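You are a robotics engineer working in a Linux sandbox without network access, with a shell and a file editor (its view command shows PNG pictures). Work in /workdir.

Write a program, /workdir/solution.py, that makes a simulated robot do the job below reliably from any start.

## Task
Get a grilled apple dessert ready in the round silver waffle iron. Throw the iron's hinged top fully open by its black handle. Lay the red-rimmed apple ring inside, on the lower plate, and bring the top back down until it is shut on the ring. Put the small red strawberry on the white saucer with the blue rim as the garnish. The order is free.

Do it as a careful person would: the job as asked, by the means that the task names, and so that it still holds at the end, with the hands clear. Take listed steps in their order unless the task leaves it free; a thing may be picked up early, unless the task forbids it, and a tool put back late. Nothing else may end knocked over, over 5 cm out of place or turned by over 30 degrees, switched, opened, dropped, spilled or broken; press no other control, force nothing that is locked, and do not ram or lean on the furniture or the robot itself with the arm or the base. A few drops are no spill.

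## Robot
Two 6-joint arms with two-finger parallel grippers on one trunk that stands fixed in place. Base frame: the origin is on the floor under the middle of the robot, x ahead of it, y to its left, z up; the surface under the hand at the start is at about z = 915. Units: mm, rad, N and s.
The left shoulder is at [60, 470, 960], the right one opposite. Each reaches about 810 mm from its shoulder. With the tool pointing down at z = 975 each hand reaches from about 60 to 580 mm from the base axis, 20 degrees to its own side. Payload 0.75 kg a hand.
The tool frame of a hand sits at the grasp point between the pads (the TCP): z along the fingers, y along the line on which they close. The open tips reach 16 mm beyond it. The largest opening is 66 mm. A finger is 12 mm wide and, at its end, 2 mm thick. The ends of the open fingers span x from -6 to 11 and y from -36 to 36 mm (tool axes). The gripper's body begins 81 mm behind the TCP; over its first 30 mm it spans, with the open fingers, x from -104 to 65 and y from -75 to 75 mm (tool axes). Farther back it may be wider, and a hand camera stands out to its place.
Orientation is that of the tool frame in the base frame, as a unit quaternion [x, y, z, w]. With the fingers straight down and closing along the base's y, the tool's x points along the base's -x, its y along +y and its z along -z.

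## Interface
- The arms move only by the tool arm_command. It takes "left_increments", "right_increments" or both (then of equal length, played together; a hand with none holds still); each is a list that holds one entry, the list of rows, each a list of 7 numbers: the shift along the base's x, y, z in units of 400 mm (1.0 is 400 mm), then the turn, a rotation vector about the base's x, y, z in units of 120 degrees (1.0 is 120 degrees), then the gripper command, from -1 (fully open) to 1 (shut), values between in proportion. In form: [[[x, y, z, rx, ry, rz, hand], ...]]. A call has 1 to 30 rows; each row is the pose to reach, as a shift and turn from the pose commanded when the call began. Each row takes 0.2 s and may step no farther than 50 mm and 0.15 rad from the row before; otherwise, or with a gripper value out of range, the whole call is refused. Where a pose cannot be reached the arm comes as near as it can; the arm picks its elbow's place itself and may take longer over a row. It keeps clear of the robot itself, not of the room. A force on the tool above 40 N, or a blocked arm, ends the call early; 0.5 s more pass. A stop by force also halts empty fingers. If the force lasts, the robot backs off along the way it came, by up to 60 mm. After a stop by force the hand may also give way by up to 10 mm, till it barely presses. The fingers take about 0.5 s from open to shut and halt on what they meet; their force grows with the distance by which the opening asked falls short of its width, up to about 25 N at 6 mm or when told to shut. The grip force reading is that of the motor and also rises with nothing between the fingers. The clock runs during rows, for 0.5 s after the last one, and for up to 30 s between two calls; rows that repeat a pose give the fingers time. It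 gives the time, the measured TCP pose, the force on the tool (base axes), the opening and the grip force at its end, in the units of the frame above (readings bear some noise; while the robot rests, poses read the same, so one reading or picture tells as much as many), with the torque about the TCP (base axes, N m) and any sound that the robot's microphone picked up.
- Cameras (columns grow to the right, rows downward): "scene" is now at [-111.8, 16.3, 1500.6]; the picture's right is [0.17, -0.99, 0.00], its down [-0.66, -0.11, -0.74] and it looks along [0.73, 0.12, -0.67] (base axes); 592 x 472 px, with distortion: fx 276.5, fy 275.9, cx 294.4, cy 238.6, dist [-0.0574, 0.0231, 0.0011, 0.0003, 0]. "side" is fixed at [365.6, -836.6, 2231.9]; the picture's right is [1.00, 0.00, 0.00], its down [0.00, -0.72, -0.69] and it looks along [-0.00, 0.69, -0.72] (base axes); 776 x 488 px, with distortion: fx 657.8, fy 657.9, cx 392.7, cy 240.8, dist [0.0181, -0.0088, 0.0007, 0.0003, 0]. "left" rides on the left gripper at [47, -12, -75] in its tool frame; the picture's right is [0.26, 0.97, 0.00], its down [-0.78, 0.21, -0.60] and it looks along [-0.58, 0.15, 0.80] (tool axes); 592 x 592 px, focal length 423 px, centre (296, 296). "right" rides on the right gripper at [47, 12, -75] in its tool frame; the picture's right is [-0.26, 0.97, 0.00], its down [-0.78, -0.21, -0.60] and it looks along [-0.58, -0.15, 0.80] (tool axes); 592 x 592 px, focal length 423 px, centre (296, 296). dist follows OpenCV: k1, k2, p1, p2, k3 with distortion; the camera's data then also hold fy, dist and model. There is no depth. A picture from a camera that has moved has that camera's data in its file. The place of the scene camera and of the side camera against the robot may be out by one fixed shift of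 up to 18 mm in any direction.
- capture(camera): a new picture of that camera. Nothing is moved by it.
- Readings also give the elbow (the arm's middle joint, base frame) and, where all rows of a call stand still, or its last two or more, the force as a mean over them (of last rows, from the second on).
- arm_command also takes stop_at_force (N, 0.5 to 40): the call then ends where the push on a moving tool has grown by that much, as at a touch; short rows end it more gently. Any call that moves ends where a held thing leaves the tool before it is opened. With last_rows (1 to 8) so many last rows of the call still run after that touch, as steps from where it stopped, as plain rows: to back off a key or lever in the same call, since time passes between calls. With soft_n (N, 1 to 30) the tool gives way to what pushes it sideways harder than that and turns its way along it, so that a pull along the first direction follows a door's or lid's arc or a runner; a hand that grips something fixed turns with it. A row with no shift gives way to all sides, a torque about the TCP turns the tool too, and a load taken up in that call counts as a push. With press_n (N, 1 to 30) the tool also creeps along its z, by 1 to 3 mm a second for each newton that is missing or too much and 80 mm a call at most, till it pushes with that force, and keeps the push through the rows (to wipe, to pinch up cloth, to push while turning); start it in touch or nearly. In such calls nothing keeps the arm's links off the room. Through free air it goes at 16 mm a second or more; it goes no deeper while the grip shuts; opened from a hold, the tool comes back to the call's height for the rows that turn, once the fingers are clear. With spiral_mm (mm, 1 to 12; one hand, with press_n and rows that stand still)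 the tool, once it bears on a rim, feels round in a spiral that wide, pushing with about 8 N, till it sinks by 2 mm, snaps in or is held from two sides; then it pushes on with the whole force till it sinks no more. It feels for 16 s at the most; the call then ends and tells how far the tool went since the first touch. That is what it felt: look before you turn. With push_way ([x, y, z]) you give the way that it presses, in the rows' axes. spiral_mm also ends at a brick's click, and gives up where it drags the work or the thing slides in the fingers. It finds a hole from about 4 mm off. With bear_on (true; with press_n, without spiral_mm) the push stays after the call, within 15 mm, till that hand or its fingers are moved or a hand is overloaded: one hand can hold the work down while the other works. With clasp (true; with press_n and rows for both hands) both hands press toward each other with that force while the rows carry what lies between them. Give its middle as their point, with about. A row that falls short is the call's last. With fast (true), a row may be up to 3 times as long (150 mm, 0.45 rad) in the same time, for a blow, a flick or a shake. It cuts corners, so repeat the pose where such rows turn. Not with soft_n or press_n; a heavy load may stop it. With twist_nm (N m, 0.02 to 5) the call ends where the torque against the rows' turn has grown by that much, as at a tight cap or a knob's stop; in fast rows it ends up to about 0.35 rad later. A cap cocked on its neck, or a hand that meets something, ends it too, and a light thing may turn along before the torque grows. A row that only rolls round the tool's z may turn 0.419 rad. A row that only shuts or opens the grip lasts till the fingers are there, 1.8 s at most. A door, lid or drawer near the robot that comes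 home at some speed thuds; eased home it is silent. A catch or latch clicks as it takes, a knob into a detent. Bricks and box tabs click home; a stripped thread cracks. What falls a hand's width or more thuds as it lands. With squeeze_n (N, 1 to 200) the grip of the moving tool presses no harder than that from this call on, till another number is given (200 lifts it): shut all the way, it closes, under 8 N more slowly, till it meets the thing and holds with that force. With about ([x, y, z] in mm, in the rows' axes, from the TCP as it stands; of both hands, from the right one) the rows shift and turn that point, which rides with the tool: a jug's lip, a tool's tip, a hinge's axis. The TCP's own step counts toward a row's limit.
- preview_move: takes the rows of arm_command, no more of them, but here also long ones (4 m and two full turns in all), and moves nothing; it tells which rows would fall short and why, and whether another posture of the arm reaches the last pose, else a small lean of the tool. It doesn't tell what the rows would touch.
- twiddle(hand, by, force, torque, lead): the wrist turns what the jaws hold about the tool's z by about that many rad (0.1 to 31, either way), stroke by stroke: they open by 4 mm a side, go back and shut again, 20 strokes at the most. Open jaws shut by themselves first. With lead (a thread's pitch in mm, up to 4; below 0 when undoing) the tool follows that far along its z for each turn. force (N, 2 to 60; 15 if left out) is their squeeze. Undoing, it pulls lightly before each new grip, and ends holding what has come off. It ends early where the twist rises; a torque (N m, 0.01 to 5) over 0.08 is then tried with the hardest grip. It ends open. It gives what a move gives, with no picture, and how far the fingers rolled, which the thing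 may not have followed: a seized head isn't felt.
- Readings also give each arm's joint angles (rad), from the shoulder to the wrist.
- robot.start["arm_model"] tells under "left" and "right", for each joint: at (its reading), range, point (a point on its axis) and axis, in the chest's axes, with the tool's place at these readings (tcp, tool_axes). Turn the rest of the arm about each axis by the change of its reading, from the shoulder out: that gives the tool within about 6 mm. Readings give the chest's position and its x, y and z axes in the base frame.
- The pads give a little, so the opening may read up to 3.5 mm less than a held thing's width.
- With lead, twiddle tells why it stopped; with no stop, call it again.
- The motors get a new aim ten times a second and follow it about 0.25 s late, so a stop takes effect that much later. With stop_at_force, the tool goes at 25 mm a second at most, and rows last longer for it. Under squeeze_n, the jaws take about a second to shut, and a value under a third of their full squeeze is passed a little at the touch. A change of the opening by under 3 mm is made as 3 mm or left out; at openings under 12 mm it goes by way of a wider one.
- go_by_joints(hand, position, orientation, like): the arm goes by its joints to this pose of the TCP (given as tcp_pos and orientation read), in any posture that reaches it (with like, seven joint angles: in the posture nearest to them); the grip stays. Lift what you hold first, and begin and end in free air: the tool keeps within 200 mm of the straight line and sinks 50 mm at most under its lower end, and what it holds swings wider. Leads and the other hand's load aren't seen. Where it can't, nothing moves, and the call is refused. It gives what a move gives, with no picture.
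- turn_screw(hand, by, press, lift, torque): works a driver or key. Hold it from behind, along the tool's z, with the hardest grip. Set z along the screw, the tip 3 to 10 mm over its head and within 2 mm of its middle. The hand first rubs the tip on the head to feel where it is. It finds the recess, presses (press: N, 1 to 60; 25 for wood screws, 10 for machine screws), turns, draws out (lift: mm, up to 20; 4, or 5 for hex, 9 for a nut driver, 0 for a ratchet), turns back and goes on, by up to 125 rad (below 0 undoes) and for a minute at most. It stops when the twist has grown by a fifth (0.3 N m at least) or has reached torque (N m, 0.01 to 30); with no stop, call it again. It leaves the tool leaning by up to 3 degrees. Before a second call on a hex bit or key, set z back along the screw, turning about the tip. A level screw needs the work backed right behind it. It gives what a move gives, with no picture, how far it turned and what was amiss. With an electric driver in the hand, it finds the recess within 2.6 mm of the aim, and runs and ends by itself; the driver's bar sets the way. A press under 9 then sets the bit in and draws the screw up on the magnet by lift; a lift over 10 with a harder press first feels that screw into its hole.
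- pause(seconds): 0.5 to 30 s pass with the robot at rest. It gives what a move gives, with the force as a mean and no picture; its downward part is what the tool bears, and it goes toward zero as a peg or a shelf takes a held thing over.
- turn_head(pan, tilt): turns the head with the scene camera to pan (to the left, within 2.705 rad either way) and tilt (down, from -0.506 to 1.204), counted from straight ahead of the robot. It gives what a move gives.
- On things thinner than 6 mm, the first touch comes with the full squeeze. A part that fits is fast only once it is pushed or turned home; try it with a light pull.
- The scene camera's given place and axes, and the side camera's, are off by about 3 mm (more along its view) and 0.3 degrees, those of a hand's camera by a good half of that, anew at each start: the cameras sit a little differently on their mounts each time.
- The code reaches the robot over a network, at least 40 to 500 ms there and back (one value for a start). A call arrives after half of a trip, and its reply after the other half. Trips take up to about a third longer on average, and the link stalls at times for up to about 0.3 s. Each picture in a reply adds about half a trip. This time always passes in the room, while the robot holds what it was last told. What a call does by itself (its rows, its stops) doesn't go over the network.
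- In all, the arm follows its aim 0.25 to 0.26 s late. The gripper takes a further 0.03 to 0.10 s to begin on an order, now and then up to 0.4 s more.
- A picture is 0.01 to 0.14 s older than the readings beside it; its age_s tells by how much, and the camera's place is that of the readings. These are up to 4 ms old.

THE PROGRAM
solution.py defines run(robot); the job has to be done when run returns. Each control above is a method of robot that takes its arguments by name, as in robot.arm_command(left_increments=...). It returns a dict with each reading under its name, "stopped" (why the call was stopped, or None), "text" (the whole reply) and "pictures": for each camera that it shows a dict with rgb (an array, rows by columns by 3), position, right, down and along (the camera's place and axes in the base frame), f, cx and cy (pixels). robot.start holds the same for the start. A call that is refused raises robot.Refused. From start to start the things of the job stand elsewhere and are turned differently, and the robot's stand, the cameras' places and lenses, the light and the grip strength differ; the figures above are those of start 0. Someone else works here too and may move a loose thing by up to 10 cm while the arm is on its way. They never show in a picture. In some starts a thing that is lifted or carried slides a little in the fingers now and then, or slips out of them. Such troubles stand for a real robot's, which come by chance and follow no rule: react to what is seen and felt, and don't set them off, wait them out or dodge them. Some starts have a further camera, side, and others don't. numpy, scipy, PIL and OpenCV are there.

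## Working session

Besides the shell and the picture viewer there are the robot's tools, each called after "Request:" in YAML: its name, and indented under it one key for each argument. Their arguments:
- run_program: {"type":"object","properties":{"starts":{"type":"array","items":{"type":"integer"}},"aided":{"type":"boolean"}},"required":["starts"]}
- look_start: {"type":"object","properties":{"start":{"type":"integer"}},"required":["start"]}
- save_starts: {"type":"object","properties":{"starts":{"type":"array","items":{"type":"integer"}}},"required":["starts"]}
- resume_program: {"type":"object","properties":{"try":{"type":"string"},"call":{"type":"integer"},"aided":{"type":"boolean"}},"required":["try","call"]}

Start 0 reads:
t: 0.0
left_tcp_pos: [300.2, 470.1, 1158.0]
left_orientation: [-0.002, 1.0, 0.0, -0.004]
left_wrist_force: [0.1, 0.0, -0.1]
left_wrist_torque: [-0.03, 0.01, 0.02]
left_width: 65.9
left_gripper_force: 0.1
left_joint angles: [0.0, -0.337, 0.0, 1.585, 0.0, 1.901, 0.002]
left_elbow: [16.9, 469.9, 1262.9]
right_tcp_pos: [300.4, -470.6, 1158.8]
right_orientation: [0.002, 1.0, -0.001, -0.003]
right_wrist_force: [0.9, 0.7, -1.3]
right_wrist_torque: [0.0, -0.06, -0.01]
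right_width: 65.9
right_gripper_force: 0.1
right_joint angles: [0.0, -0.337, 0.0, 1.583, -0.002, 1.901, 0.002]
right_elbow: [17.1, -470.0, 1262.8]
chest position: [-0.0, -0.0, 959.9]
chest axes: [[1.0, 0.0, 0.0], [0.0, 1.0, 0.0], [0.0, 0.0, 1.0]]
head pan, tilt: [0.169, 0.74]
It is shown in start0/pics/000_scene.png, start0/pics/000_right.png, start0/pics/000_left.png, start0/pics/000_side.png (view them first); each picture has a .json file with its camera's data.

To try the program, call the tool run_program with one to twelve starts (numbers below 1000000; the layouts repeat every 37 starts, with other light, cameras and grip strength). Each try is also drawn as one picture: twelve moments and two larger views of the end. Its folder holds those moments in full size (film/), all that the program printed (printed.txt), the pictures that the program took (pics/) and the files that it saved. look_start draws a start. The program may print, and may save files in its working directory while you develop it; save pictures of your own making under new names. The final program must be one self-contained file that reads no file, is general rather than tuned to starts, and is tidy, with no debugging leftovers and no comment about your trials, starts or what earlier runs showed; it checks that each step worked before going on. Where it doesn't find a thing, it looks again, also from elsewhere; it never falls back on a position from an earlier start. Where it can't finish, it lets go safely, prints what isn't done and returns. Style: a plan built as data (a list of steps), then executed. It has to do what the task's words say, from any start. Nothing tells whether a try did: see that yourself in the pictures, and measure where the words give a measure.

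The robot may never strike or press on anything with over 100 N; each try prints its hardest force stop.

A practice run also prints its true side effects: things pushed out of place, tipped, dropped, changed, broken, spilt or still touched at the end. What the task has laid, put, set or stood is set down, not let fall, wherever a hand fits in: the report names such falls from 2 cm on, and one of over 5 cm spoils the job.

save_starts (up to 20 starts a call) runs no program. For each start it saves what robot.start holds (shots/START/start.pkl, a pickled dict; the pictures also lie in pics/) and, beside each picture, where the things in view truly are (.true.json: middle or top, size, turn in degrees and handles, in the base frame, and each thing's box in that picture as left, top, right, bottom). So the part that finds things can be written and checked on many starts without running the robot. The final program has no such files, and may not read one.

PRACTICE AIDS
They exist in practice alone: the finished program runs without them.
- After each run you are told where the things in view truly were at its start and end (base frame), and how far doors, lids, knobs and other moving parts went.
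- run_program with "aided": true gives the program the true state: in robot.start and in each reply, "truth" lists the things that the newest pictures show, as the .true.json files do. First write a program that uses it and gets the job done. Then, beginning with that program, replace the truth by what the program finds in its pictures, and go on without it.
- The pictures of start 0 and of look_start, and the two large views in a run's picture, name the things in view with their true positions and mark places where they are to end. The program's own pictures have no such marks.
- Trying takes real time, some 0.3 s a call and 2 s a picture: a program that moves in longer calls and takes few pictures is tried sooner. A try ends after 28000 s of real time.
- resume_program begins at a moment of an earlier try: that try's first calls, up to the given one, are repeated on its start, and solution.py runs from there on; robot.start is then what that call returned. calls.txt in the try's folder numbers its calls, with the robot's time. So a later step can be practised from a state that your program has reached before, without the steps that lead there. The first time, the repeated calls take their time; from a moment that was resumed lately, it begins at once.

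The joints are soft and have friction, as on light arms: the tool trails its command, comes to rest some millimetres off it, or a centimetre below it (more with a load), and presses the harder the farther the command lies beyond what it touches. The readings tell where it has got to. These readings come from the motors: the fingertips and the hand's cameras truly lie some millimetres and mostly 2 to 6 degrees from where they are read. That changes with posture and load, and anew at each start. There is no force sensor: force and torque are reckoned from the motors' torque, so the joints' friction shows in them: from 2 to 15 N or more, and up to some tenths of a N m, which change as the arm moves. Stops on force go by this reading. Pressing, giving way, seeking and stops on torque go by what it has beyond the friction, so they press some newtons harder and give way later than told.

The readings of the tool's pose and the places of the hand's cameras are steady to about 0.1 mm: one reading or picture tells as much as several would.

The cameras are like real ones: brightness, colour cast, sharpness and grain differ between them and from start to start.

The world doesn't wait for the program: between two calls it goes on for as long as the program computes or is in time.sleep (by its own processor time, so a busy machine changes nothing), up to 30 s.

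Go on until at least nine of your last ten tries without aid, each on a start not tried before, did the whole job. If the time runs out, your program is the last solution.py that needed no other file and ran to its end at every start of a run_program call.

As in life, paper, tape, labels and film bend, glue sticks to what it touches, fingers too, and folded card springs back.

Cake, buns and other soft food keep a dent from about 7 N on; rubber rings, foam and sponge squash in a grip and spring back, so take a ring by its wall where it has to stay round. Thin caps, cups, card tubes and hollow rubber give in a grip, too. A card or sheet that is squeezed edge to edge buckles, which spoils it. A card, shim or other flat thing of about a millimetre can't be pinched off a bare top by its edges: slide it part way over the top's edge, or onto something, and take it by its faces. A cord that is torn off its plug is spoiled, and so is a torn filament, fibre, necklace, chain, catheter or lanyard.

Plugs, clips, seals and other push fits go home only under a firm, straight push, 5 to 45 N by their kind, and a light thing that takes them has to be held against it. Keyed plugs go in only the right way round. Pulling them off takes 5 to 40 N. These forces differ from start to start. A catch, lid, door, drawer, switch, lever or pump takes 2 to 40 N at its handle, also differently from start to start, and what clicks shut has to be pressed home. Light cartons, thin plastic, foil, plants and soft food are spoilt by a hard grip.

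```bash
cd /workdir; ls -laR . | head -60; for f in start0/pics/*.json; do echo $f; cat $f; echo; done; nproc; free -g; python3 -c "import cv2, scipy, numpy, sys; print(cv2.__version__, scipy.__version__, numpy.__version__, sys.version)"; pip list 2>/dev/null
```

```text
.:
total 16
drwxr-xr-x  4 agent agent 4096 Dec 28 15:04 .
drwxr-xr-x 22 root  root  4096 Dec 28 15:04 ..
drwxr-xr-x  2 agent agent 4096 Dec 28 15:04 pics
drwxr-xr-x  3 agent agent 4096 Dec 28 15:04 start0

./pics:
total 8
drwxr-xr-x 2 agent agent 4096 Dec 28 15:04 .
drwxr-xr-x 4 agent agent 4096 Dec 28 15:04 ..

./start0:
total 12
drwxr-xr-x 3 agent agent 4096 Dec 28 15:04 .
drwxr-xr-x 4 agent agent 4096 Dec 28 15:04 ..
drwxr-xr-x 2 agent agent 4096 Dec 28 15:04 pics

./start0/pics:
total 1744
drwxr-xr-x 2 agent agent   4096 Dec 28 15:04 .
drwxr-xr-x 3 agent agent   4096 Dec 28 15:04 ..
-rw-r--r-- 1 agent agent    195 Jan  1  1970 000_left.json
-rw-r--r-- 1 agent agent 365337 Jan  1  1970 000_left.png
-rw-r--r-- 1 agent agent    197 Jan  1  1970 000_right.json
-rw-r--r-- 1 agent agent 433145 Jan  1  1970 000_right.png
-rw-r--r-- 1 agent agent    274 Jan  1  1970 000_scene.json
-rw-r--r-- 1 agent agent 446766 Jan  1  1970 000_scene.png
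-rw-r--r-- 1 agent agent    268 Jan  1  1970 000_side.json
-rw-r--r-- 1 agent agent 506445 Jan  1  1970 000_side.png
start0/pics/000_left.json
{"position": [253.4, 457.3, 1233.6], "right": [-0.2601, 0.9656, 0.001], "down": [0.7792, 0.2092, 0.5909], "along": [0.5704, 0.1543, -0.8067], "f": 422.7, "cx": 296.0, "cy": 296.0, "age_s": 0.041}
start0/pics/000_right.json
{"position": [253.3, -457.5, 1234.8], "right": [0.258, 0.9661, -0.0033], "down": [0.778, -0.2057, 0.5936], "along": [0.5728, -0.1558, -0.8048], "f": 422.7, "cx": 296.0, "cy": 296.0, "age_s": 0.028}
start0/pics/000_scene.json
{"position": [-111.8, 16.3, 1500.6], "right": [0.1685, -0.9857, 0.0], "down": [-0.6648, -0.1137, -0.7383], "along": [0.7277, 0.1244, -0.6745], "f": 276.5, "cx": 294.4, "cy": 238.6, "fy": 275.9, "dist": [-0.0574, 0.0231, 0.0011, 0.0003, 0], "model": "radial", "age_s": 0.035}
start0/pics/000_side.json
{"position": [365.6, -836.6, 2231.9], "right": [1.0, 0.004, 0.0], "down": [0.0029, -0.7248, -0.689], "along": [-0.0028, 0.689, -0.7248], "f": 657.8, "cx": 392.7, "cy": 240.8, "fy": 657.9, "dist": [0.0181, -0.0088, 0.0007, 0.0003, 0], "model": "radial", "age_s": 0.099}
2
               total        used        free      shared  buff/cache   available
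Mem:               3           0           3           0           0           3
Swap:              0           0           0
4.12.0 1.16.1 2.3.5 3.13.15 (main, Aug  5 2026, 12:25:43) [GCC 15.3.0]
```

View /workdir/start0/pics/000_scene.png

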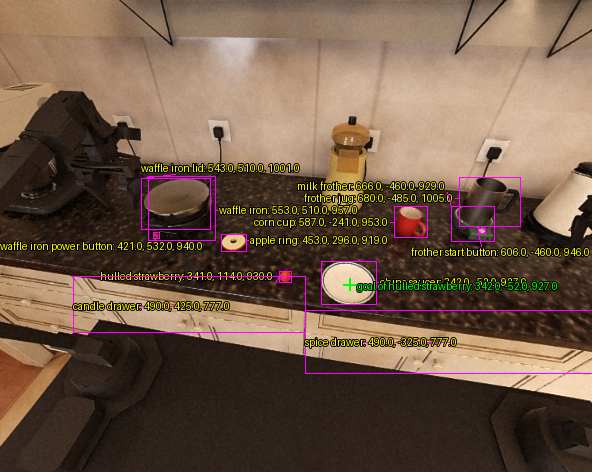

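View /workdir/start0/pics/000_side.png

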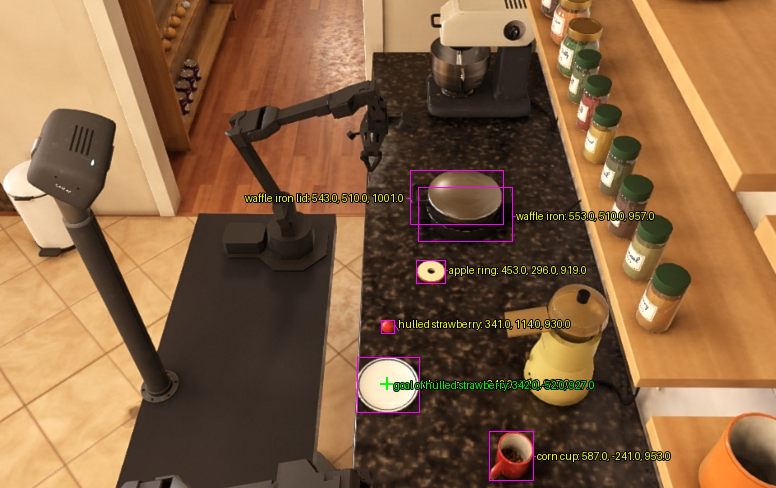

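View /workdir/start0/pics/000_left.png

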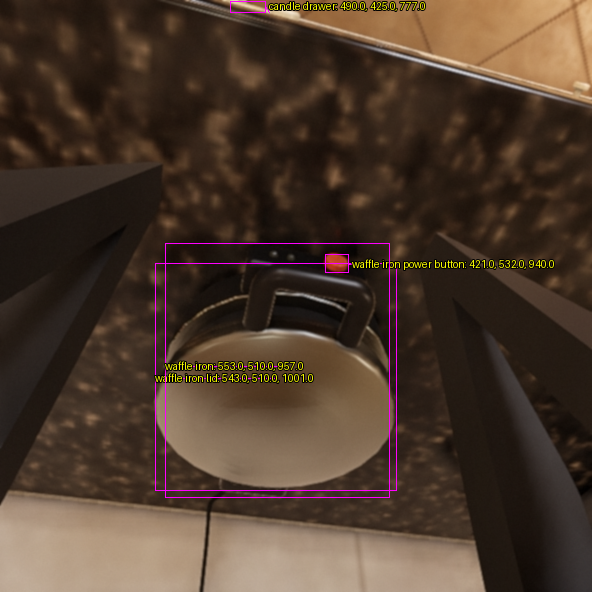

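View /workdir/start0/pics/000_right.png

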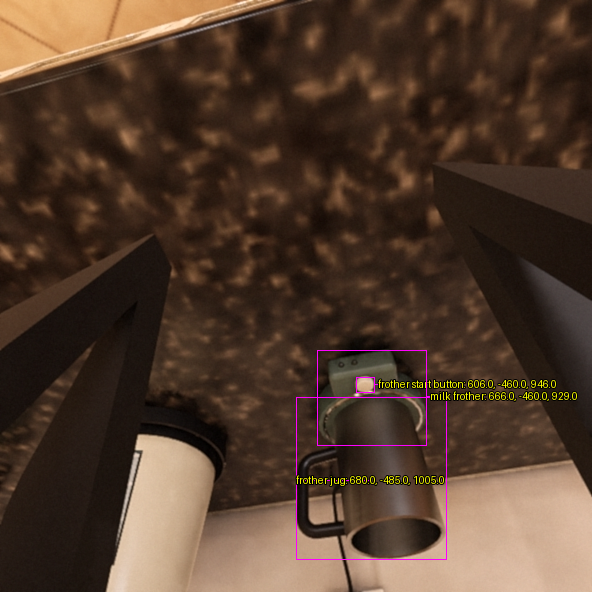

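Request:
save_starts:
  starts: [0,1,2,3,4,5,6,7,8,9,10,11,12,13,14,15,16,17,18,19]

```text
shots/0: start.pkl, pics/000_scene.true.json, pics/000_right.true.json, pics/000_left.true.json, pics/000_side.true.json
shots/1: start.pkl, pics/000_scene.true.json, pics/000_right.true.json, pics/000_left.true.json, pics/000_side.true.json
shots/2: start.pkl, pics/000_scene.true.json, pics/000_right.true.json, pics/000_left.true.json, pics/000_side.true.json
shots/3: start.pkl, pics/000_scene.true.json, pics/000_right.true.json, pics/000_left.true.json, pics/000_side.true.json
shots/4: start.pkl, pics/000_scene.true.json, pics/000_right.true.json, pics/000_left.true.json, pics/000_side.true.json
shots/5: start.pkl, pics/000_scene.true.json, pics/000_right.true.json, pics/000_left.true.json, pics/000_side.true.json
shots/6: start.pkl, pics/000_scene.true.json, pics/000_right.true.json, pics/000_left.true.json, pics/000_side.true.json
shots/7: start.pkl, pics/000_scene.true.json, pics/000_right.true.json, pics/000_left.true.json, pics/000_side.true.json
shots/8: start.pkl, pics/000_scene.true.json, pics/000_right.true.json, pics/000_left.true.json, pics/000_side.true.json
shots/9: start.pkl, pics/000_scene.true.json, pics/000_right.true.json, pics/000_left.true.json, pics/000_side.true.json
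shots/10: start.pkl, pics/000_scene.true.json, pics/000_right.true.json, pics/000_left.true.json, pics/000_side.true.json
shots/11: start.pkl, pics/000_scene.true.json, pics/000_right.true.json, pics/000_left.true.json, pics/000_side.true.json
shots/12: start.pkl, pics/000_scene.true.json, pics/000_right.true.json, pics/000_left.true.json, pics/000_side.true.json
shots/13: start.pkl, pics/000_scene.true.json, pics/000_right.true.json, pics/000_left.true.json, pics/000_side.true.json
shots/14: start.pkl, pics/000_scene.true.json, pics/000_right.true.json, pics/000_left.true.json, pics/000_side.true.json
shots/15: start.pkl, pics/000_scene.true.json, pics/000_right.true.json, pics/000_left.true.json, pics/000_side.true.json
shots/16: start.pkl, pics/000_scene.true.json, pics/000_right.true.json, pics/000_left.true.json, pics/000_side.true.json
shots/17: start.pkl, pics/000_scene.true.json, pics/000_right.true.json, pics/000_left.true.json, pics/000_side.true.json
shots/18: start.pkl, pics/000_scene.true.json, pics/000_right.true.json, pics/000_left.true.json, pics/000_side.true.json
shots/19: start.pkl, pics/000_scene.true.json, pics/000_right.true.json, pics/000_left.true.json, pics/000_side.true.json
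```

```bash
cd /workdir; ls -R shots/0; for f in shots/0/pics/*.true.json; do echo $f; cat $f; echo; done; python3 -c "
import pickle
d=pickle.load(open('shots/0/start.pkl','rb'))
for k,v in d.items():
    if k=='pictures':
        for c,p in v.items(): print(c,{a:(b if a!='rgb' else b.shape) for a,b in p.items()})
    else: print(k,repr(v))
"
```

```text
shots/0:
pics
start.pkl

shots/0/pics:
000_left.json
000_left.png
000_left.true.json
000_right.json
000_right.png
000_right.true.json
000_scene.json
000_scene.png
000_scene.true.json
000_side.json
000_side.png
000_side.true.json
shots/0/pics/000_left.true.json
{"time_s": 0.0, "things": [{"name": "waffle iron lid", "centre": [543.0, 510.0, 1001.0], "handles": [[407.0, 510.0, 997.0]], "moves": "turns", "axis": [0.0, 1.0, 0.0], "pivot": [662.0, 510.0, 992.0], "now": -0.0, "shut_open": [0.0, 100.0], "box": [155, 263, 396, 490]}, {"name": "apple ring", "centre": [453.0, 296.0, 919.0], "size": [72.0, 68.0, 8.0], "yaw": -15.0, "tilt": 0, "foot_top_z": [915.0, 923.0]}, {"name": "hulled strawberry", "centre": [341.0, 114.0, 930.0], "size": [31.0, 31.0, 30.0], "yaw": -30.0, "tilt": 0, "foot_top_z": [915.0, 945.0]}, {"name": "china saucer", "centre": [342.0, -52.0, 927.0], "size": [140.0, 140.0, 24.0], "yaw": 136.0, "tilt": 0, "foot_top_z": [915.0, 939.0]}, {"name": "waffle iron power button", "centre": [421.0, 532.0, 940.0], "handles": [[418.0, 532.0, 940.0]], "moves": "slides", "axis": [1.0, 0.0, 0.0], "now": -0.0, "shut_open": [0.0, 3.0], "box": [325, 254, 348, 272]}, {"name": "waffle iron", "centre": [553.0, 510.0, 957.0], "size": [210.0, 255.0, 85.0], "yaw": -90.0, "tilt": 0, "foot_top_z": [915.0, 1000.0], "box": [165, 243, 389, 497]}, {"name": "frother start button", "centre": [606.0, -460.0, 946.0], "handles": [[606.0, -460.0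, 949.0]], "moves": "slides", "axis": [0.0, 0.0, -1.0], "now": -0.0, "shut_open": [0.0, 3.0]}, {"name": "frother jug", "centre": [680.0, -485.0, 1005.0], "size": [141.0, 92.0, 125.0], "yaw": -90.0, "tilt": 0, "foot_top_z": [943.0, 1068.0]}, {"name": "candle drawer", "centre": [490.0, 425.0, 777.0], "handles": [[278.0, 423.0, 800.0]], "moves": "slides", "axis": [-1.0, 0.0, 0.0], "now": 0.0, "shut_open": [0.0, 384.0], "box": [230, 1, 265, 12]}, {"name": "milk frother", "centre": [666.0, -460.0, 929.0], "size": [124.0, 152.0, 28.0], "yaw": -90.0, "tilt": 0, "foot_top_z": [915.0, 943.0]}, {"name": "corn cup", "centre": [587.0, -241.0, 953.0], "size": [105.0, 70.0, 75.0], "yaw": -140.0, "tilt": 0, "foot_top_z": [915.0, 990.0]}, {"name": "spice drawer", "centre": [490.0, -325.0, 777.0], "handles": [[278.0, -327.0, 800.0]], "moves": "slides", "axis": [-1.0, 0.0, 0.0], "now": 0.0, "shut_open": [0.0, 384.0]}]}
shots/0/pics/000_right.true.json
{"time_s": 0.0, "things": [{"name": "waffle iron lid", "centre": [543.0, 510.0, 1001.0], "handles": [[407.0, 510.0, 997.0]], "moves": "turns", "axis": [0.0, 1.0, 0.0], "pivot": [662.0, 510.0, 992.0], "now": -0.0, "shut_open": [0.0, 100.0]}, {"name": "apple ring", "centre": [453.0, 296.0, 919.0], "size": [72.0, 68.0, 8.0], "yaw": -15.0, "tilt": 0, "foot_top_z": [915.0, 923.0]}, {"name": "hulled strawberry", "centre": [341.0, 114.0, 930.0], "size": [31.0, 31.0, 30.0], "yaw": -30.0, "tilt": 0, "foot_top_z": [915.0, 945.0]}, {"name": "china saucer", "centre": [342.0, -52.0, 927.0], "size": [140.0, 140.0, 24.0], "yaw": 136.0, "tilt": 0, "foot_top_z": [915.0, 939.0]}, {"name": "waffle iron power button", "centre": [421.0, 532.0, 940.0], "handles": [[418.0, 532.0, 940.0]], "moves": "slides", "axis": [1.0, 0.0, 0.0], "now": -0.0, "shut_open": [0.0,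 3.0]}, {"name": "waffle iron", "centre": [553.0, 510.0, 957.0], "size": [210.0, 255.0, 85.0], "yaw": -90.0, "tilt": 0, "foot_top_z": [915.0, 1000.0]}, {"name": "frother start button", "centre": [606.0, -460.0, 946.0], "handles": [[606.0, -460.0, 949.0]], "moves": "slides", "axis": [0.0, 0.0, -1.0], "now": -0.0, "shut_open": [0.0, 3.0], "box": [356, 377, 374, 392]}, {"name": "frother jug", "centre": [680.0, -485.0, 1005.0], "size": [141.0, 92.0, 125.0], "yaw": -90.0, "tilt": 0, "foot_top_z": [943.0, 1068.0], "box": [296, 397, 446, 559]}, {"name": "candle drawer", "centre": [490.0, 425.0, 777.0], "handles": [[278.0, 423.0, 800.0]], "moves": "slides", "axis": [-1.0, 0.0, 0.0], "now": 0.0, "shut_open": [0.0, 384.0]}, {"name": "milk frother", "centre": [666.0, -460.0, 929.0], "size": [124.0, 152.0, 28.0], "yaw": -90.0, "tilt": 0, "foot_top_z": [915.0, 943.0], "box": [317, 350, 426, 445]}, {"name": "corn cup", "centre": [587.0, -241.0, 953.0], "size": [105.0, 70.0, 75.0], "yaw": -140.0, "tilt": 0, "foot_top_z": [915.0, 990.0]}, {"name": "spice drawer", "centre": [490.0, -325.0, 777.0], "handles": [[278.0, -327.0, 800.0]], "moves": "slides", "axis": [-1.0, 0.0, 0.0], "now": 0.0, "shut_open": [0.0, 384.0]}]}
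shots/0/pics/000_scene.true.json
{"time_s": 0.0, "things": [{"name": "waffle iron lid", "centre": [543.0, 510.0, 1001.0], "handles": [[407.0, 510.0, 997.0]], "moves": "turns", "axis": [0.0, 1.0, 0.0], "pivot": [662.0, 510.0, 992.0], "now": -0.0, "shut_open": [0.0, 100.0], "box": [141, 178, 210, 229]}, {"name": "apple ring", "centre": [453.0, 296.0, 919.0], "size": [72.0, 68.0, 8.0], "yaw": -15.0, "tilt": 0, "foot_top_z": [915.0, 923.0], "box": [221, 234, 246, 251]}, {"name": "hulled strawberry", "centre": [341.0, 114.0, 930.0], "size": [31.0, 31.0, 30.0], "yaw": -30.0, "tilt": 0, "foot_top_z": [915.0, 945.0], "box": [279, 271, 291, 282]}, {"name": "china saucer", "centre": [342.0, -52.0, 927.0], "size": [140.0, 140.0, 24.0], "yaw": 136.0, "tilt": 0, "foot_top_z": [915.0, 939.0], "box": [321, 261, 376, 304]}, {"name": "waffle iron power button", "centre": [421.0, 532.0, 940.0], "handles": [[418.0, 532.0, 940.0]], "moves": "slides", "axis": [1.0, 0.0, 0.0], "now": -0.0, "shut_open": [0.0, 3.0], "box": [153, 232, 159, 238]}, {"name": "waffle iron", "centre": [553.0, 510.0, 957.0], "size": [210.0, 255.0, 85.0], "yaw": -90.0, "tilt": 0, "foot_top_z": [915.0, 1000.0], "box": [148, 176, 215, 240]}, {"name": "frother start button", "centre": [606.0, -460.0, 946.0], "handles": [[606.0, -460.0, 949.0]], "moves": "slides", "axis": [0.0, 0.0, -1.0], "now": -0.0, "shut_open": [0.0, 3.0], "box": [478, 228, 485, 233]}, {"name": "frother jug", "centre": [680.0, -485.0, 1005.0], "size": [141.0, 92.0, 125.0], "yaw": -90.0, "tilt": 0, "foot_top_z": [943.0, 1068.0], "box": [459, 177, 520, 226]}, {"name": "candle drawer", "centre": [490.0, 425.0, 777.0], "handles": [[278.0, 423.0, 800.0]], "moves": "slides", "axis": [-1.0, 0.0, 0.0], "now": 0.0, "shut_open": [0.0, 384.0], "box": [73, 276, 305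, 332]}, {"name": "milk frother", "centre": [666.0, -460.0, 929.0], "size": [124.0, 152.0, 28.0], "yaw": -90.0, "tilt": 0, "foot_top_z": [915.0, 943.0], "box": [451, 206, 494, 241]}, {"name": "corn cup", "centre": [587.0, -241.0, 953.0], "size": [105.0, 70.0, 75.0], "yaw": -140.0, "tilt": 0, "foot_top_z": [915.0, 990.0], "box": [394, 206, 427, 237]}, {"name": "spice drawer", "centre": [490.0, -325.0, 777.0], "handles": [[278.0, -327.0, 800.0]], "moves": "slides", "axis": [-1.0, 0.0, 0.0], "now": 0.0, "shut_open": [0.0, 384.0], "box": [305, 310, 596, 373]}]}
shots/0/pics/000_side.true.json
{"time_s": 0.0, "things": [{"name": "waffle iron lid", "centre": [543.0, 510.0, 1001.0], "handles": [[407.0, 510.0, 997.0]], "moves": "turns", "axis": [0.0, 1.0, 0.0], "pivot": [662.0, 510.0, 992.0], "now": -0.0, "shut_open": [0.0, 100.0], "box": [410, 170, 503, 224]}, {"name": "apple ring", "centre": [453.0, 296.0, 919.0], "size": [72.0, 68.0, 8.0], "yaw": -15.0, "tilt": 0, "foot_top_z": [915.0, 923.0], "box": [416, 260, 445, 283]}, {"name": "hulled strawberry", "centre": [341.0, 114.0, 930.0], "size": [31.0, 31.0, 30.0], "yaw": -30.0, "tilt": 0, "foot_top_z": [915.0, 945.0], "box": [381, 320, 394, 333]}, {"name": "china saucer", "centre": [342.0, -52.0, 927.0], "size": [140.0, 140.0, 24.0], "yaw": 136.0, "tilt": 0, "foot_top_z": [915.0, 939.0], "box": [357, 357, 419, 412]}, {"name": "waffle iron power button", "centre": [421.0, 532.0, 940.0], "handles": [[418.0, 532.0, 940.0]], "moves": "slides", "axis": [1.0, 0.0, 0.0], "now": -0.0, "shut_open": [0.0, 3.0]}, {"name": "waffle iron", "centre": [553.0, 510.0, 957.0], "size": [210.0, 255.0, 85.0], "yaw": -90.0, "tilt": 0, "foot_top_z": [915.0, 1000.0], "box": [418, 187, 512, 241]}, {"name": "frother start button", "centre": [606.0, -460.0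, 946.0], "handles": [[606.0, -460.0, 949.0]], "moves": "slides", "axis": [0.0, 0.0, -1.0], "now": -0.0, "shut_open": [0.0, 3.0]}, {"name": "frother jug", "centre": [680.0, -485.0, 1005.0], "size": [141.0, 92.0, 125.0], "yaw": -90.0, "tilt": 0, "foot_top_z": [943.0, 1068.0]}, {"name": "candle drawer", "centre": [490.0, 425.0, 777.0], "handles": [[278.0, 423.0, 800.0]], "moves": "slides", "axis": [-1.0, 0.0, 0.0], "now": 0.0, "shut_open": [0.0, 384.0]}, {"name": "milk frother", "centre": [666.0, -460.0, 929.0], "size": [124.0, 152.0, 28.0], "yaw": -90.0, "tilt": 0, "foot_top_z": [915.0, 943.0]}, {"name": "corn cup", "centre": [587.0, -241.0, 953.0], "size": [105.0, 70.0, 75.0], "yaw": -140.0, "tilt": 0, "foot_top_z": [915.0, 990.0], "box": [489, 431, 533, 480]}, {"name": "spice drawer", "centre": [490.0, -325.0, 777.0], "handles": [[278.0, -327.0, 800.0]], "moves": "slides", "axis": [-1.0, 0.0, 0.0], "now": 0.0, "shut_open": [0.0, 384.0]}]}
stopped None
text 't: 0.0\nleft_tcp_pos: [300.2, 470.1, 1158.0]\nleft_orientation: [-0.002, 1.0, 0.0, -0.004]\nleft_wrist_force: [0.1, 0.0, -0.1]\nleft_wrist_torque: [-0.03, 0.01, 0.02]\nleft_width: 65.9\nleft_gripper_force: 0.1\nleft_joint angles: [0.0, -0.337, 0.0, 1.585, 0.0, 1.901, 0.002]\nleft_elbow: [16.9, 469.9, 1262.9]\nright_tcp_pos: [300.4, -470.6, 1158.8]\nright_orientation: [0.002, 1.0, -0.001, -0.003]\nright_wrist_force: [0.9, 0.7, -1.3]\nright_wrist_torque: [0.0, -0.06, -0.01]\nright_width: 65.9\nright_gripper_force: 0.1\nright_joint angles: [0.0, -0.337, 0.0, 1.583, -0.002, 1.901, 0.002]\nright_elbow: [17.1, -470.0, 1262.8]\nchest position: [-0.0, -0.0, 959.9]\nchest axes: [[1.0, 0.0, 0.0], [0.0, 1.0, 0.0], [0.0, 0.0, 1.0]]\nhead pan, tilt: [0.169, 0.74]'
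t 0.0
left_tcp_pos [300.2, 470.1, 1158.0]
left_orientation [-0.002, 1.0, 0.0, -0.004]
left_wrist_force [0.1, 0.0, -0.1]
left_wrist_torque [-0.03, 0.01, 0.02]
left_width 65.9
left_gripper_force 0.1
left_joint angles [0.0, -0.337, 0.0, 1.585, 0.0, 1.901, 0.002]
left_elbow [16.9, 469.9, 1262.9]
right_tcp_pos [300.4, -470.6, 1158.8]
right_orientation [0.002, 1.0, -0.001, -0.003]
right_wrist_force [0.9, 0.7, -1.3]
right_wrist_torque [0.0, -0.06, -0.01]
right_width 65.9
right_gripper_force 0.1
right_joint angles [0.0, -0.337, 0.0, 1.583, -0.002, 1.901, 0.002]
right_elbow [17.1, -470.0, 1262.8]
chest position [-0.0, -0.0, 959.9]
chest axes [[1.0, 0.0, 0.0], [0.0, 1.0, 0.0], [0.0, 0.0, 1.0]]
head pan, tilt [0.169, 0.74]
scene {'position': array([-111.8,   16.3, 1500.6]), 'right': array([ 0.1685, -0.9857,  0.    ]), 'down': array([-0.6648, -0.1137, -0.7383]), 'along': array([ 0.7277,  0.1244, -0.6745]), 'f': 276.5, 'cx': 294.4, 'cy': 238.6, 'fy': 275.9, 'dist': array([-0.0574,  0.0231,  0.0011,  0.0003,  0.    ]), 'model': 'radial', 'age_s': 0.035, 'rgb': (472, 592, 3)}
right {'position': array([ 253.3, -457.5, 1234.8]), 'right': array([ 0.258 ,  0.9661, -0.0033]), 'down': array([ 0.778 , -0.2057,  0.5936]), 'along': array([ 0.5728, -0.1558, -0.8048]), 'f': 422.7, 'cx': 296.0, 'cy': 296.0, 'age_s': 0.028, 'rgb': (592, 592, 3)}
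left {'position': array([ 253.4,  457.3, 1233.6]), 'right': array([-0.2601,  0.9656,  0.001 ]), 'down': array([0.7792, 0.2092, 0.5909]), 'along': array([ 0.5704,  0.1543, -0.8067]), 'f': 422.7, 'cx': 296.0, 'cy': 296.0, 'age_s': 0.041, 'rgb': (592, 592, 3)}
side {'position': array([ 365.6, -836.6, 2231.9]), 'right': array([1.   , 0.004, 0.   ]), 'down': array([ 0.0029, -0.7248, -0.689 ]), 'along': array([-0.0028,  0.689 , -0.7248]), 'f': 657.8, 'cx': 392.7, 'cy': 240.8, 'fy': 657.9, 'dist': array([ 0.0181, -0.0088,  0.0007,  0.0003,  0.    ]), 'model': 'radial', 'age_s': 0.099, 'rgb': (488, 776, 3)}
arm_model {'left': {'at': [-0.00087, -0.33702, 0.0, 1.58563, 0.00052, 1.90084, 0.0014], 'range': [[-3.05433, 3.05433], [-1.81514, 1.22173], [0.0, 0.0], [0.03491, 3.10669], [-3.05433, 3.05433], [-1.8326, 2.19911], [-3.05433, 3.05433]], 'point': [[60.0, 470.0, -48.0], [60.0, 470.0, 0.0], [60.0, 470.0, 0.0], [17.0, 470.0, 302.8], [206.7, 470.1, 366.1], [301.6, 470.2, 397.8], [300.8, 470.2, 293.1]], 'axis': [[0.0, 0.0, -1.0], [-0.0009, 1.0, 0.0], [0.0, 0.0, 0.0], [-0.0009, 1.0, 0.0], [-0.9485, -0.0008, -0.3166], [-0.0007, 1.0, -0.0005], [0.0078, 0.0005, 1.0]], 'slides': [False, False, False, False, False, False, False], 'tcp': [300.1, 470.1, 198.1], 'tool_axes': [[-1.0, -0.0029, 0.007], [-0.0029, 1.0, -0.0004], [-0.007, -0.0005, -1.0]]}, 'right': {'at': [-0.0007, -0.33702, 0.0, 1.58301, -0.00157, 1.90084, 0.00157], 'range': [[-3.05433, 3.05433], [-1.81514, 1.22173], [0.0, 0.0], [0.03491, 3.10669], [-3.05433, 3.05433], [-1.8326, 2.19911], [-3.05433, 3.05433]], 'point': [[60.0, -470.0, -48.1], [60.0, -470.0, 0.0], [60.0, -470.0, 0.0], [17.0, -470.0, 302.8], [206.5, -470.1, 366.6], [301.3, -470.2, 398.6], [300.8, -470.3, 293.8]], 'axis': [[0.0, 0.0, 1.0], [0.0007, 1.0, 0.0], [0.0, 0.0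, 0.0], [0.0007, 1.0, 0.0], [0.9477, -0.0007, 0.3192], [0.0012, 1.0, -0.0014], [-0.0052, -0.0014, -1.0]], 'slides': [False, False, False, False, False, False, False], 'tcp': [300.4, -470.5, 198.8], 'tool_axes': [[-1.0, 0.0036, 0.0044], [0.0036, 1.0, -0.0014], [-0.0044, -0.0014, -1.0]]}}
```

Request:
save_starts:
  starts: [20,21,22,23,24,25,26,27,28,29,30,31,32,33,34,35,36,37,38,39]

```text
shots/20: start.pkl, pics/000_scene.true.json, pics/000_right.true.json, pics/000_left.true.json, pics/000_side.true.json
shots/21: start.pkl, pics/000_scene.true.json, pics/000_right.true.json, pics/000_left.true.json, pics/000_side.true.json
shots/22: start.pkl, pics/000_scene.true.json, pics/000_right.true.json, pics/000_left.true.json, pics/000_side.true.json
shots/23: start.pkl, pics/000_scene.true.json, pics/000_right.true.json, pics/000_left.true.json, pics/000_side.true.json
shots/24: start.pkl, pics/000_scene.true.json, pics/000_right.true.json, pics/000_left.true.json, pics/000_side.true.json
shots/25: start.pkl, pics/000_scene.true.json, pics/000_right.true.json, pics/000_left.true.json, pics/000_side.true.json
shots/26: start.pkl, pics/000_scene.true.json, pics/000_right.true.json, pics/000_left.true.json, pics/000_side.true.json
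shots/27: start.pkl, pics/000_scene.true.json, pics/000_right.true.json, pics/000_left.true.json, pics/000_side.true.json
shots/28: start.pkl, pics/000_scene.true.json, pics/000_right.true.json, pics/000_left.true.json, pics/000_side.true.json
shots/29: start.pkl, pics/000_scene.true.json, pics/000_right.true.json, pics/000_left.true.json, pics/000_side.true.json
shots/30: start.pkl, pics/000_scene.true.json, pics/000_right.true.json, pics/000_left.true.json, pics/000_side.true.json
shots/31: start.pkl, pics/000_scene.true.json, pics/000_right.true.json, pics/000_left.true.json, pics/000_side.true.json
shots/32: start.pkl, pics/000_scene.true.json, pics/000_right.true.json, pics/000_left.true.json, pics/000_side.true.json
shots/33: start.pkl, pics/000_scene.true.json, pics/000_right.true.json, pics/000_left.true.json, pics/000_side.true.json
shots/34: start.pkl, pics/000_scene.true.json, pics/000_right.true.json, pics/000_left.true.json, pics/000_side.true.json
shots/35: start.pkl, pics/000_scene.true.json, pics/000_right.true.json, pics/000_left.true.json, pics/000_side.true.json
shots/36: start.pkl, pics/000_scene.true.json, pics/000_right.true.json, pics/000_left.true.json, pics/000_side.true.json
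shots/37: start.pkl, pics/000_scene.true.json, pics/000_right.true.json, pics/000_left.true.json, pics/000_side.true.json
shots/38: start.pkl, pics/000_scene.true.json, pics/000_right.true.json, pics/000_left.true.json, pics/000_side.true.json
shots/39: start.pkl, pics/000_scene.true.json, pics/000_right.true.json, pics/000_left.true.json, pics/000_side.true.json
```

```bash
cd /workdir; mkdir -p dev; cat > dev/summ.py <<'E'
import pickle, json, glob, os, numpy as np
for s in sorted(int(x) for x in os.listdir('shots')):
    d=pickle.load(open(f'shots/{s}/start.pkl','rb'))
    T={t['name']:t for t in json.load(open(f'shots/{s}/pics/000_scene.true.json'))['things']}
    def g(n,k='centre'): return [int(x) for x in T[n][k]] if n in T else None
    l=T.get('waffle iron lid',{})
    print(s, 'side' in d['pictures'], 'iron',g('waffle iron'),g('waffle iron','size'),T['waffle iron']['yaw'],'H',l.get('handles'),l.get('shut_open'),'ring',g('apple ring'),g('apple ring','size'),'str',g('hulled strawberry'),g('hulled strawberry','size'),'sau',g('china saucer'),g('china saucer','size'))
E
python3 dev/summ.py
```

```text
0 True iron [553, 510, 957] [210, 255, 85] -90.0 H [[407.0, 510.0, 997.0]] [0.0, 100.0] ring [453, 296, 919] [72, 68, 8] str [341, 114, 930] [31, 31, 30] sau [342, -52, 927] [140, 140, 24]
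1 True iron [553, 310, 957] [210, 255, 85] -90.0 H [[407.0, 310.0, 997.0]] [0.0, 100.0] ring [322, 144, 919] [72, 68, 8] str [396, -15, 930] [31, 31, 30] sau [343, -324, 927] [140, 140, 24]
2 True iron [553, 310, 957] [210, 255, 85] -90.0 H [[407.0, 310.0, 997.0]] [0.0, 100.0] ring [465, 7, 919] [72, 68, 8] str [332, -34, 930] [31, 31, 30] sau [460, -204, 927] [140, 140, 24]
3 True iron [553, 610, 957] [210, 255, 85] -90.0 H [[407.0, 610.0, 997.0]] [0.0, 100.0] ring [474, 285, 919] [72, 68, 8] str [283, 144, 930] [31, 31, 30] sau [460, 86, 927] [140, 140, 24]
4 True iron [603, 360, 957] [210, 255, 85] -90.0 H [[457.0, 360.0, 997.0]] [0.0, 100.0] ring [391, 211, 919] [72, 68, 8] str [421, -53, 930] [31, 31, 30] sau [477, -266, 927] [140, 140, 24]
5 True iron [553, 210, 957] [210, 255, 85] -90.0 H [[407.0, 210.0, 997.0]] [0.0, 100.0] ring [416, -12, 919] [72, 68, 8] str [435, -158, 930] [31, 31, 30] sau [357, -331, 927] [140, 140, 24]
6 True iron [553, 260, 957] [210, 255, 85] -90.0 H [[407.0, 260.0, 997.0]] [0.0, 100.0] ring [420, 45, 919] [72, 68, 8] str [502, -151, 930] [31, 31, 30] sau [326, -213, 927] [140, 140, 24]
7 True iron [603, 360, 957] [210, 255, 85] -90.0 H [[457.0, 360.0, 997.0]] [0.0, 100.0] ring [491, 69, 919] [72, 68, 8] str [356, 90, 930] [31, 31, 30] sau [418, -288, 927] [140, 140, 24]
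8 True iron [553, 310, 957] [210, 255, 85] -90.0 H [[407.0, 310.0, 997.0]] [0.0, 100.0] ring [464, 117, 919] [72, 68, 8] str [324, -212, 930] [31, 31, 30] sau [498, -144, 927] [140, 140, 24]
9 True iron [553, 260, 957] [210, 255, 85] -90.0 H [[407.0, 260.0, 997.0]] [0.0, 100.0] ring [447, 89, 919] [72, 68, 8] str [492, -48, 930] [31, 31, 30] sau [437, -241, 927] [140, 140, 24]
10 True iron [553, 260, 957] [210, 255, 85] -90.0 H [[407.0, 260.0, 997.0]] [0.0, 100.0] ring [439, -109, 919] [72, 68, 8] str [321, -184, 930] [31, 31, 30] sau [388, -381, 927] [140, 140, 24]
11 True iron [553, 310, 957] [210, 255, 85] -90.0 H [[407.0, 310.0, 997.0]] [0.0, 100.0] ring [349, 128, 919] [72, 68, 8] str [367, -130, 930] [31, 31, 30] sau [469, -273, 927] [140, 140, 24]
12 True iron [553, 310, 957] [210, 255, 85] -90.0 H [[407.0, 310.0, 997.0]] [0.0, 100.0] ring [482, 20, 919] [72, 68, 8] str [355, -74, 930] [31, 31, 30] sau [396, -303, 927] [140, 140, 24]
13 True iron [553, 310, 957] [210, 255, 85] -90.0 H [[407.0, 310.0, 997.0]] [0.0, 100.0] ring [308, -35, 919] [72, 68, 8] str [424, -24, 930] [31, 31, 30] sau [425, -287, 927] [140, 140, 24]
14 True iron [553, 310, 957] [210, 255, 85] -90.0 H [[407.0, 310.0, 997.0]] [0.0, 100.0] ring [364, 11, 919] [72, 68, 8] str [488, -29, 930] [31, 31, 30] sau [362, -186, 927] [140, 140, 24]
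15 True iron [553, 210, 957] [210, 255, 85] -90.0 H [[407.0, 210.0, 997.0]] [0.0, 100.0] ring [308, -96, 919] [72, 68, 8] str [392, -152, 930] [31, 31, 30] sau [461, -359, 927] [140, 140, 24]
16 True iron [553, 360, 957] [210, 255, 85] -90.0 H [[407.0, 360.0, 997.0]] [0.0, 100.0] ring [313, 222, 919] [72, 68, 8] str [306, 50, 930] [31, 31, 30] sau [404, -297, 927] [140, 140, 24]
17 True iron [553, 410, 957] [210, 255, 85] -90.0 H [[407.0, 410.0, 997.0]] [0.0, 100.0] ring [366, 190, 919] [72, 68, 8] str [447, 42, 930] [31, 31, 30] sau [385, -170, 927] [140, 140, 24]
18 True iron [603, 360, 957] [210, 255, 85] -90.0 H [[457.0, 360.0, 997.0]] [0.0, 100.0] ring [410, 175, 919] [72, 68, 8] str [382, -28, 930] [31, 31, 30] sau [527, -152, 927] [140, 140, 24]
19 True iron [553, 260, 957] [210, 255, 85] -90.0 H [[407.0, 260.0, 997.0]] [0.0, 100.0] ring [453, -134, 919] [72, 68, 8] str [387, -48, 930] [31, 31, 30] sau [363, -311, 927] [140, 140, 24]
20 True iron [553, 410, 957] [210, 255, 85] -90.0 H [[407.0, 410.0, 997.0]] [0.0, 100.0] ring [320, 187, 919] [72, 68, 8] str [460, 64, 930] [31, 31, 30] sau [436, -74, 927] [140, 140, 24]
21 True iron [603, 460, 957] [210, 255, 85] -90.0 H [[457.0, 460.0, 997.0]] [0.0, 100.0] ring [376, 194, 919] [72, 68, 8] str [389, 57, 930] [31, 31, 30] sau [537, -83, 927] [140, 140, 24]
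22 True iron [553, 210, 957] [210, 255, 85] -90.0 H [[407.0, 210.0, 997.0]] [0.0, 100.0] ring [411, 49, 919] [72, 68, 8] str [337, -156, 930] [31, 31, 30] sau [409, -367, 927] [140, 140, 24]
23 True iron [553, 310, 957] [210, 255, 85] -90.0 H [[407.0, 310.0, 997.0]] [0.0, 100.0] ring [416, 77, 919] [72, 68, 8] str [465, -90, 930] [31, 31, 30] sau [353, -288, 927] [140, 140, 24]
24 True iron [553, 310, 957] [210, 255, 85] -90.0 H [[407.0, 310.0, 997.0]] [0.0, 100.0] ring [503, 95, 919] [72, 68, 8] str [416, 33, 930] [31, 31, 30] sau [476, -145, 927] [140, 140, 24]
25 True iron [553, 410, 957] [210, 255, 85] -90.0 H [[407.0, 410.0, 997.0]] [0.0, 100.0] ring [441, 126, 919] [72, 68, 8] str [317, 145, 930] [31, 31, 30] sau [434, -151, 927] [140, 140, 24]
26 True iron [603, 360, 957] [210, 255, 85] -90.0 H [[457.0, 360.0, 997.0]] [0.0, 100.0] ring [366, 143, 919] [72, 68, 8] str [523, 24, 930] [31, 31, 30] sau [470, -163, 927] [140, 140, 24]
27 True iron [553, 310, 957] [210, 255, 85] -90.0 H [[407.0, 310.0, 997.0]] [0.0, 100.0] ring [302, 39, 919] [72, 68, 8] str [396, -107, 930] [31, 31, 30] sau [405, -301, 927] [140, 140, 24]
28 True iron [553, 310, 957] [210, 255, 85] -90.0 H [[407.0, 310.0, 997.0]] [0.0, 100.0] ring [367, 75, 919] [72, 68, 8] str [474, -94, 930] [31, 31, 30] sau [389, -277, 927] [140, 140, 24]
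29 True iron [553, 310, 957] [210, 255, 85] -90.0 H [[407.0, 310.0, 997.0]] [0.0, 100.0] ring [341, 184, 919] [72, 68, 8] str [472, -87, 930] [31, 31, 30] sau [377, -352, 927] [140, 140, 24]
30 True iron [553, 210, 957] [210, 255, 85] -90.0 H [[407.0, 210.0, 997.0]] [0.0, 100.0] ring [356, -52, 919] [72, 68, 8] str [450, -185, 930] [31, 31, 30] sau [456, -311, 927] [140, 140, 24]
31 True iron [603, 360, 957] [210, 255, 85] -90.0 H [[457.0, 360.0, 997.0]] [0.0, 100.0] ring [535, 149, 919] [72, 68, 8] str [351, -25, 930] [31, 31, 30] sau [420, -204, 927] [140, 140, 24]
32 True iron [553, 260, 957] [210, 255, 85] -90.0 H [[407.0, 260.0, 997.0]] [0.0, 100.0] ring [358, 138, 919] [72, 68, 8] str [504, -136, 930] [31, 31, 30] sau [329, -252, 927] [140, 140, 24]
33 True iron [553, 310, 957] [210, 255, 85] -90.0 H [[407.0, 310.0, 997.0]] [0.0, 100.0] ring [311, 40, 919] [72, 68, 8] str [485, -64, 930] [31, 31, 30] sau [428, -249, 927] [140, 140, 24]
34 True iron [553, 310, 957] [210, 255, 85] -90.0 H [[407.0, 310.0, 997.0]] [0.0, 100.0] ring [425, 33, 919] [72, 68, 8] str [351, -9, 930] [31, 31, 30] sau [380, -332, 927] [140, 140, 24]
35 True iron [603, 360, 957] [210, 255, 85] -90.0 H [[457.0, 360.0, 997.0]] [0.0, 100.0] ring [558, 152, 919] [72, 68, 8] str [359, 74, 930] [31, 31, 30] sau [484, -53, 927] [140, 140, 24]
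36 True iron [553, 310, 957] [210, 255, 85] -90.0 H [[407.0, 310.0, 997.0]] [0.0, 100.0] ring [339, 32, 919] [72, 68, 8] str [475, -130, 930] [31, 31, 30] sau [441, -272, 927] [140, 140, 24]
37 True iron [553, 510, 957] [210, 255, 85] -90.0 H [[407.0, 510.0, 997.0]] [0.0, 100.0] ring [453, 296, 919] [72, 68, 8] str [341, 114, 930] [31, 31, 30] sau [342, -52, 927] [140, 140, 24]
38 True iron [553, 310, 957] [210, 255, 85] -90.0 H [[407.0, 310.0, 997.0]] [0.0, 100.0] ring [322, 144, 919] [72, 68, 8] str [396, -15, 930] [31, 31, 30] sau [343, -324, 927] [140, 140, 24]
39 True iron [553, 310, 957] [210, 255, 85] -90.0 H [[407.0, 310.0, 997.0]] [0.0, 100.0] ring [465, 7, 919] [72, 68, 8] str [332, -34, 930] [31, 31, 30] sau [460, -204, 927] [140, 140, 24]
```

```bash
cd /workdir; cat > dev/mont.py <<'E'
import pickle, cv2, numpy as np, sys
def mont(ims, cols, scale=1):
    h=max(i.shape[0] for i in ims); w=max(i.shape[1] for i in ims)
    rows=(len(ims)+cols-1)//cols
    M=np.zeros((rows*h,cols*w,3),np.uint8)
    for k,i in enumerate(ims):
        M[k//cols*h:k//cols*h+i.shape[0],k%cols*w:k%cols*w+i.shape[1]]=i
    if scale!=1: M=cv2.resize(M,None,fx=scale,fy=scale,interpolation=cv2.INTER_AREA if scale<1 else cv2.INTER_CUBIC)
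    return M
if __name__=='__main__':
    cam=sys.argv[1]; ims=[]
    for s in sys.argv[3:]:
        d=pickle.load(open(f'shots/{s}/start.pkl','rb'))
        i=d['pictures'][cam]['rgb'][:,:,::-1].copy()
        cv2.putText(i,s,(5,20),0,0.7,(0,255,0),2); ims.append(i)
    cv2.imwrite(sys.argv[2],mont(ims,3))
E
python3 dev/mont.py scene dev/m1.png 1 2 3 4 5 6 7 8 10; python3 dev/mont.py left dev/m2.png 0 3 17 21 4 20
```

```text
(no output)
```

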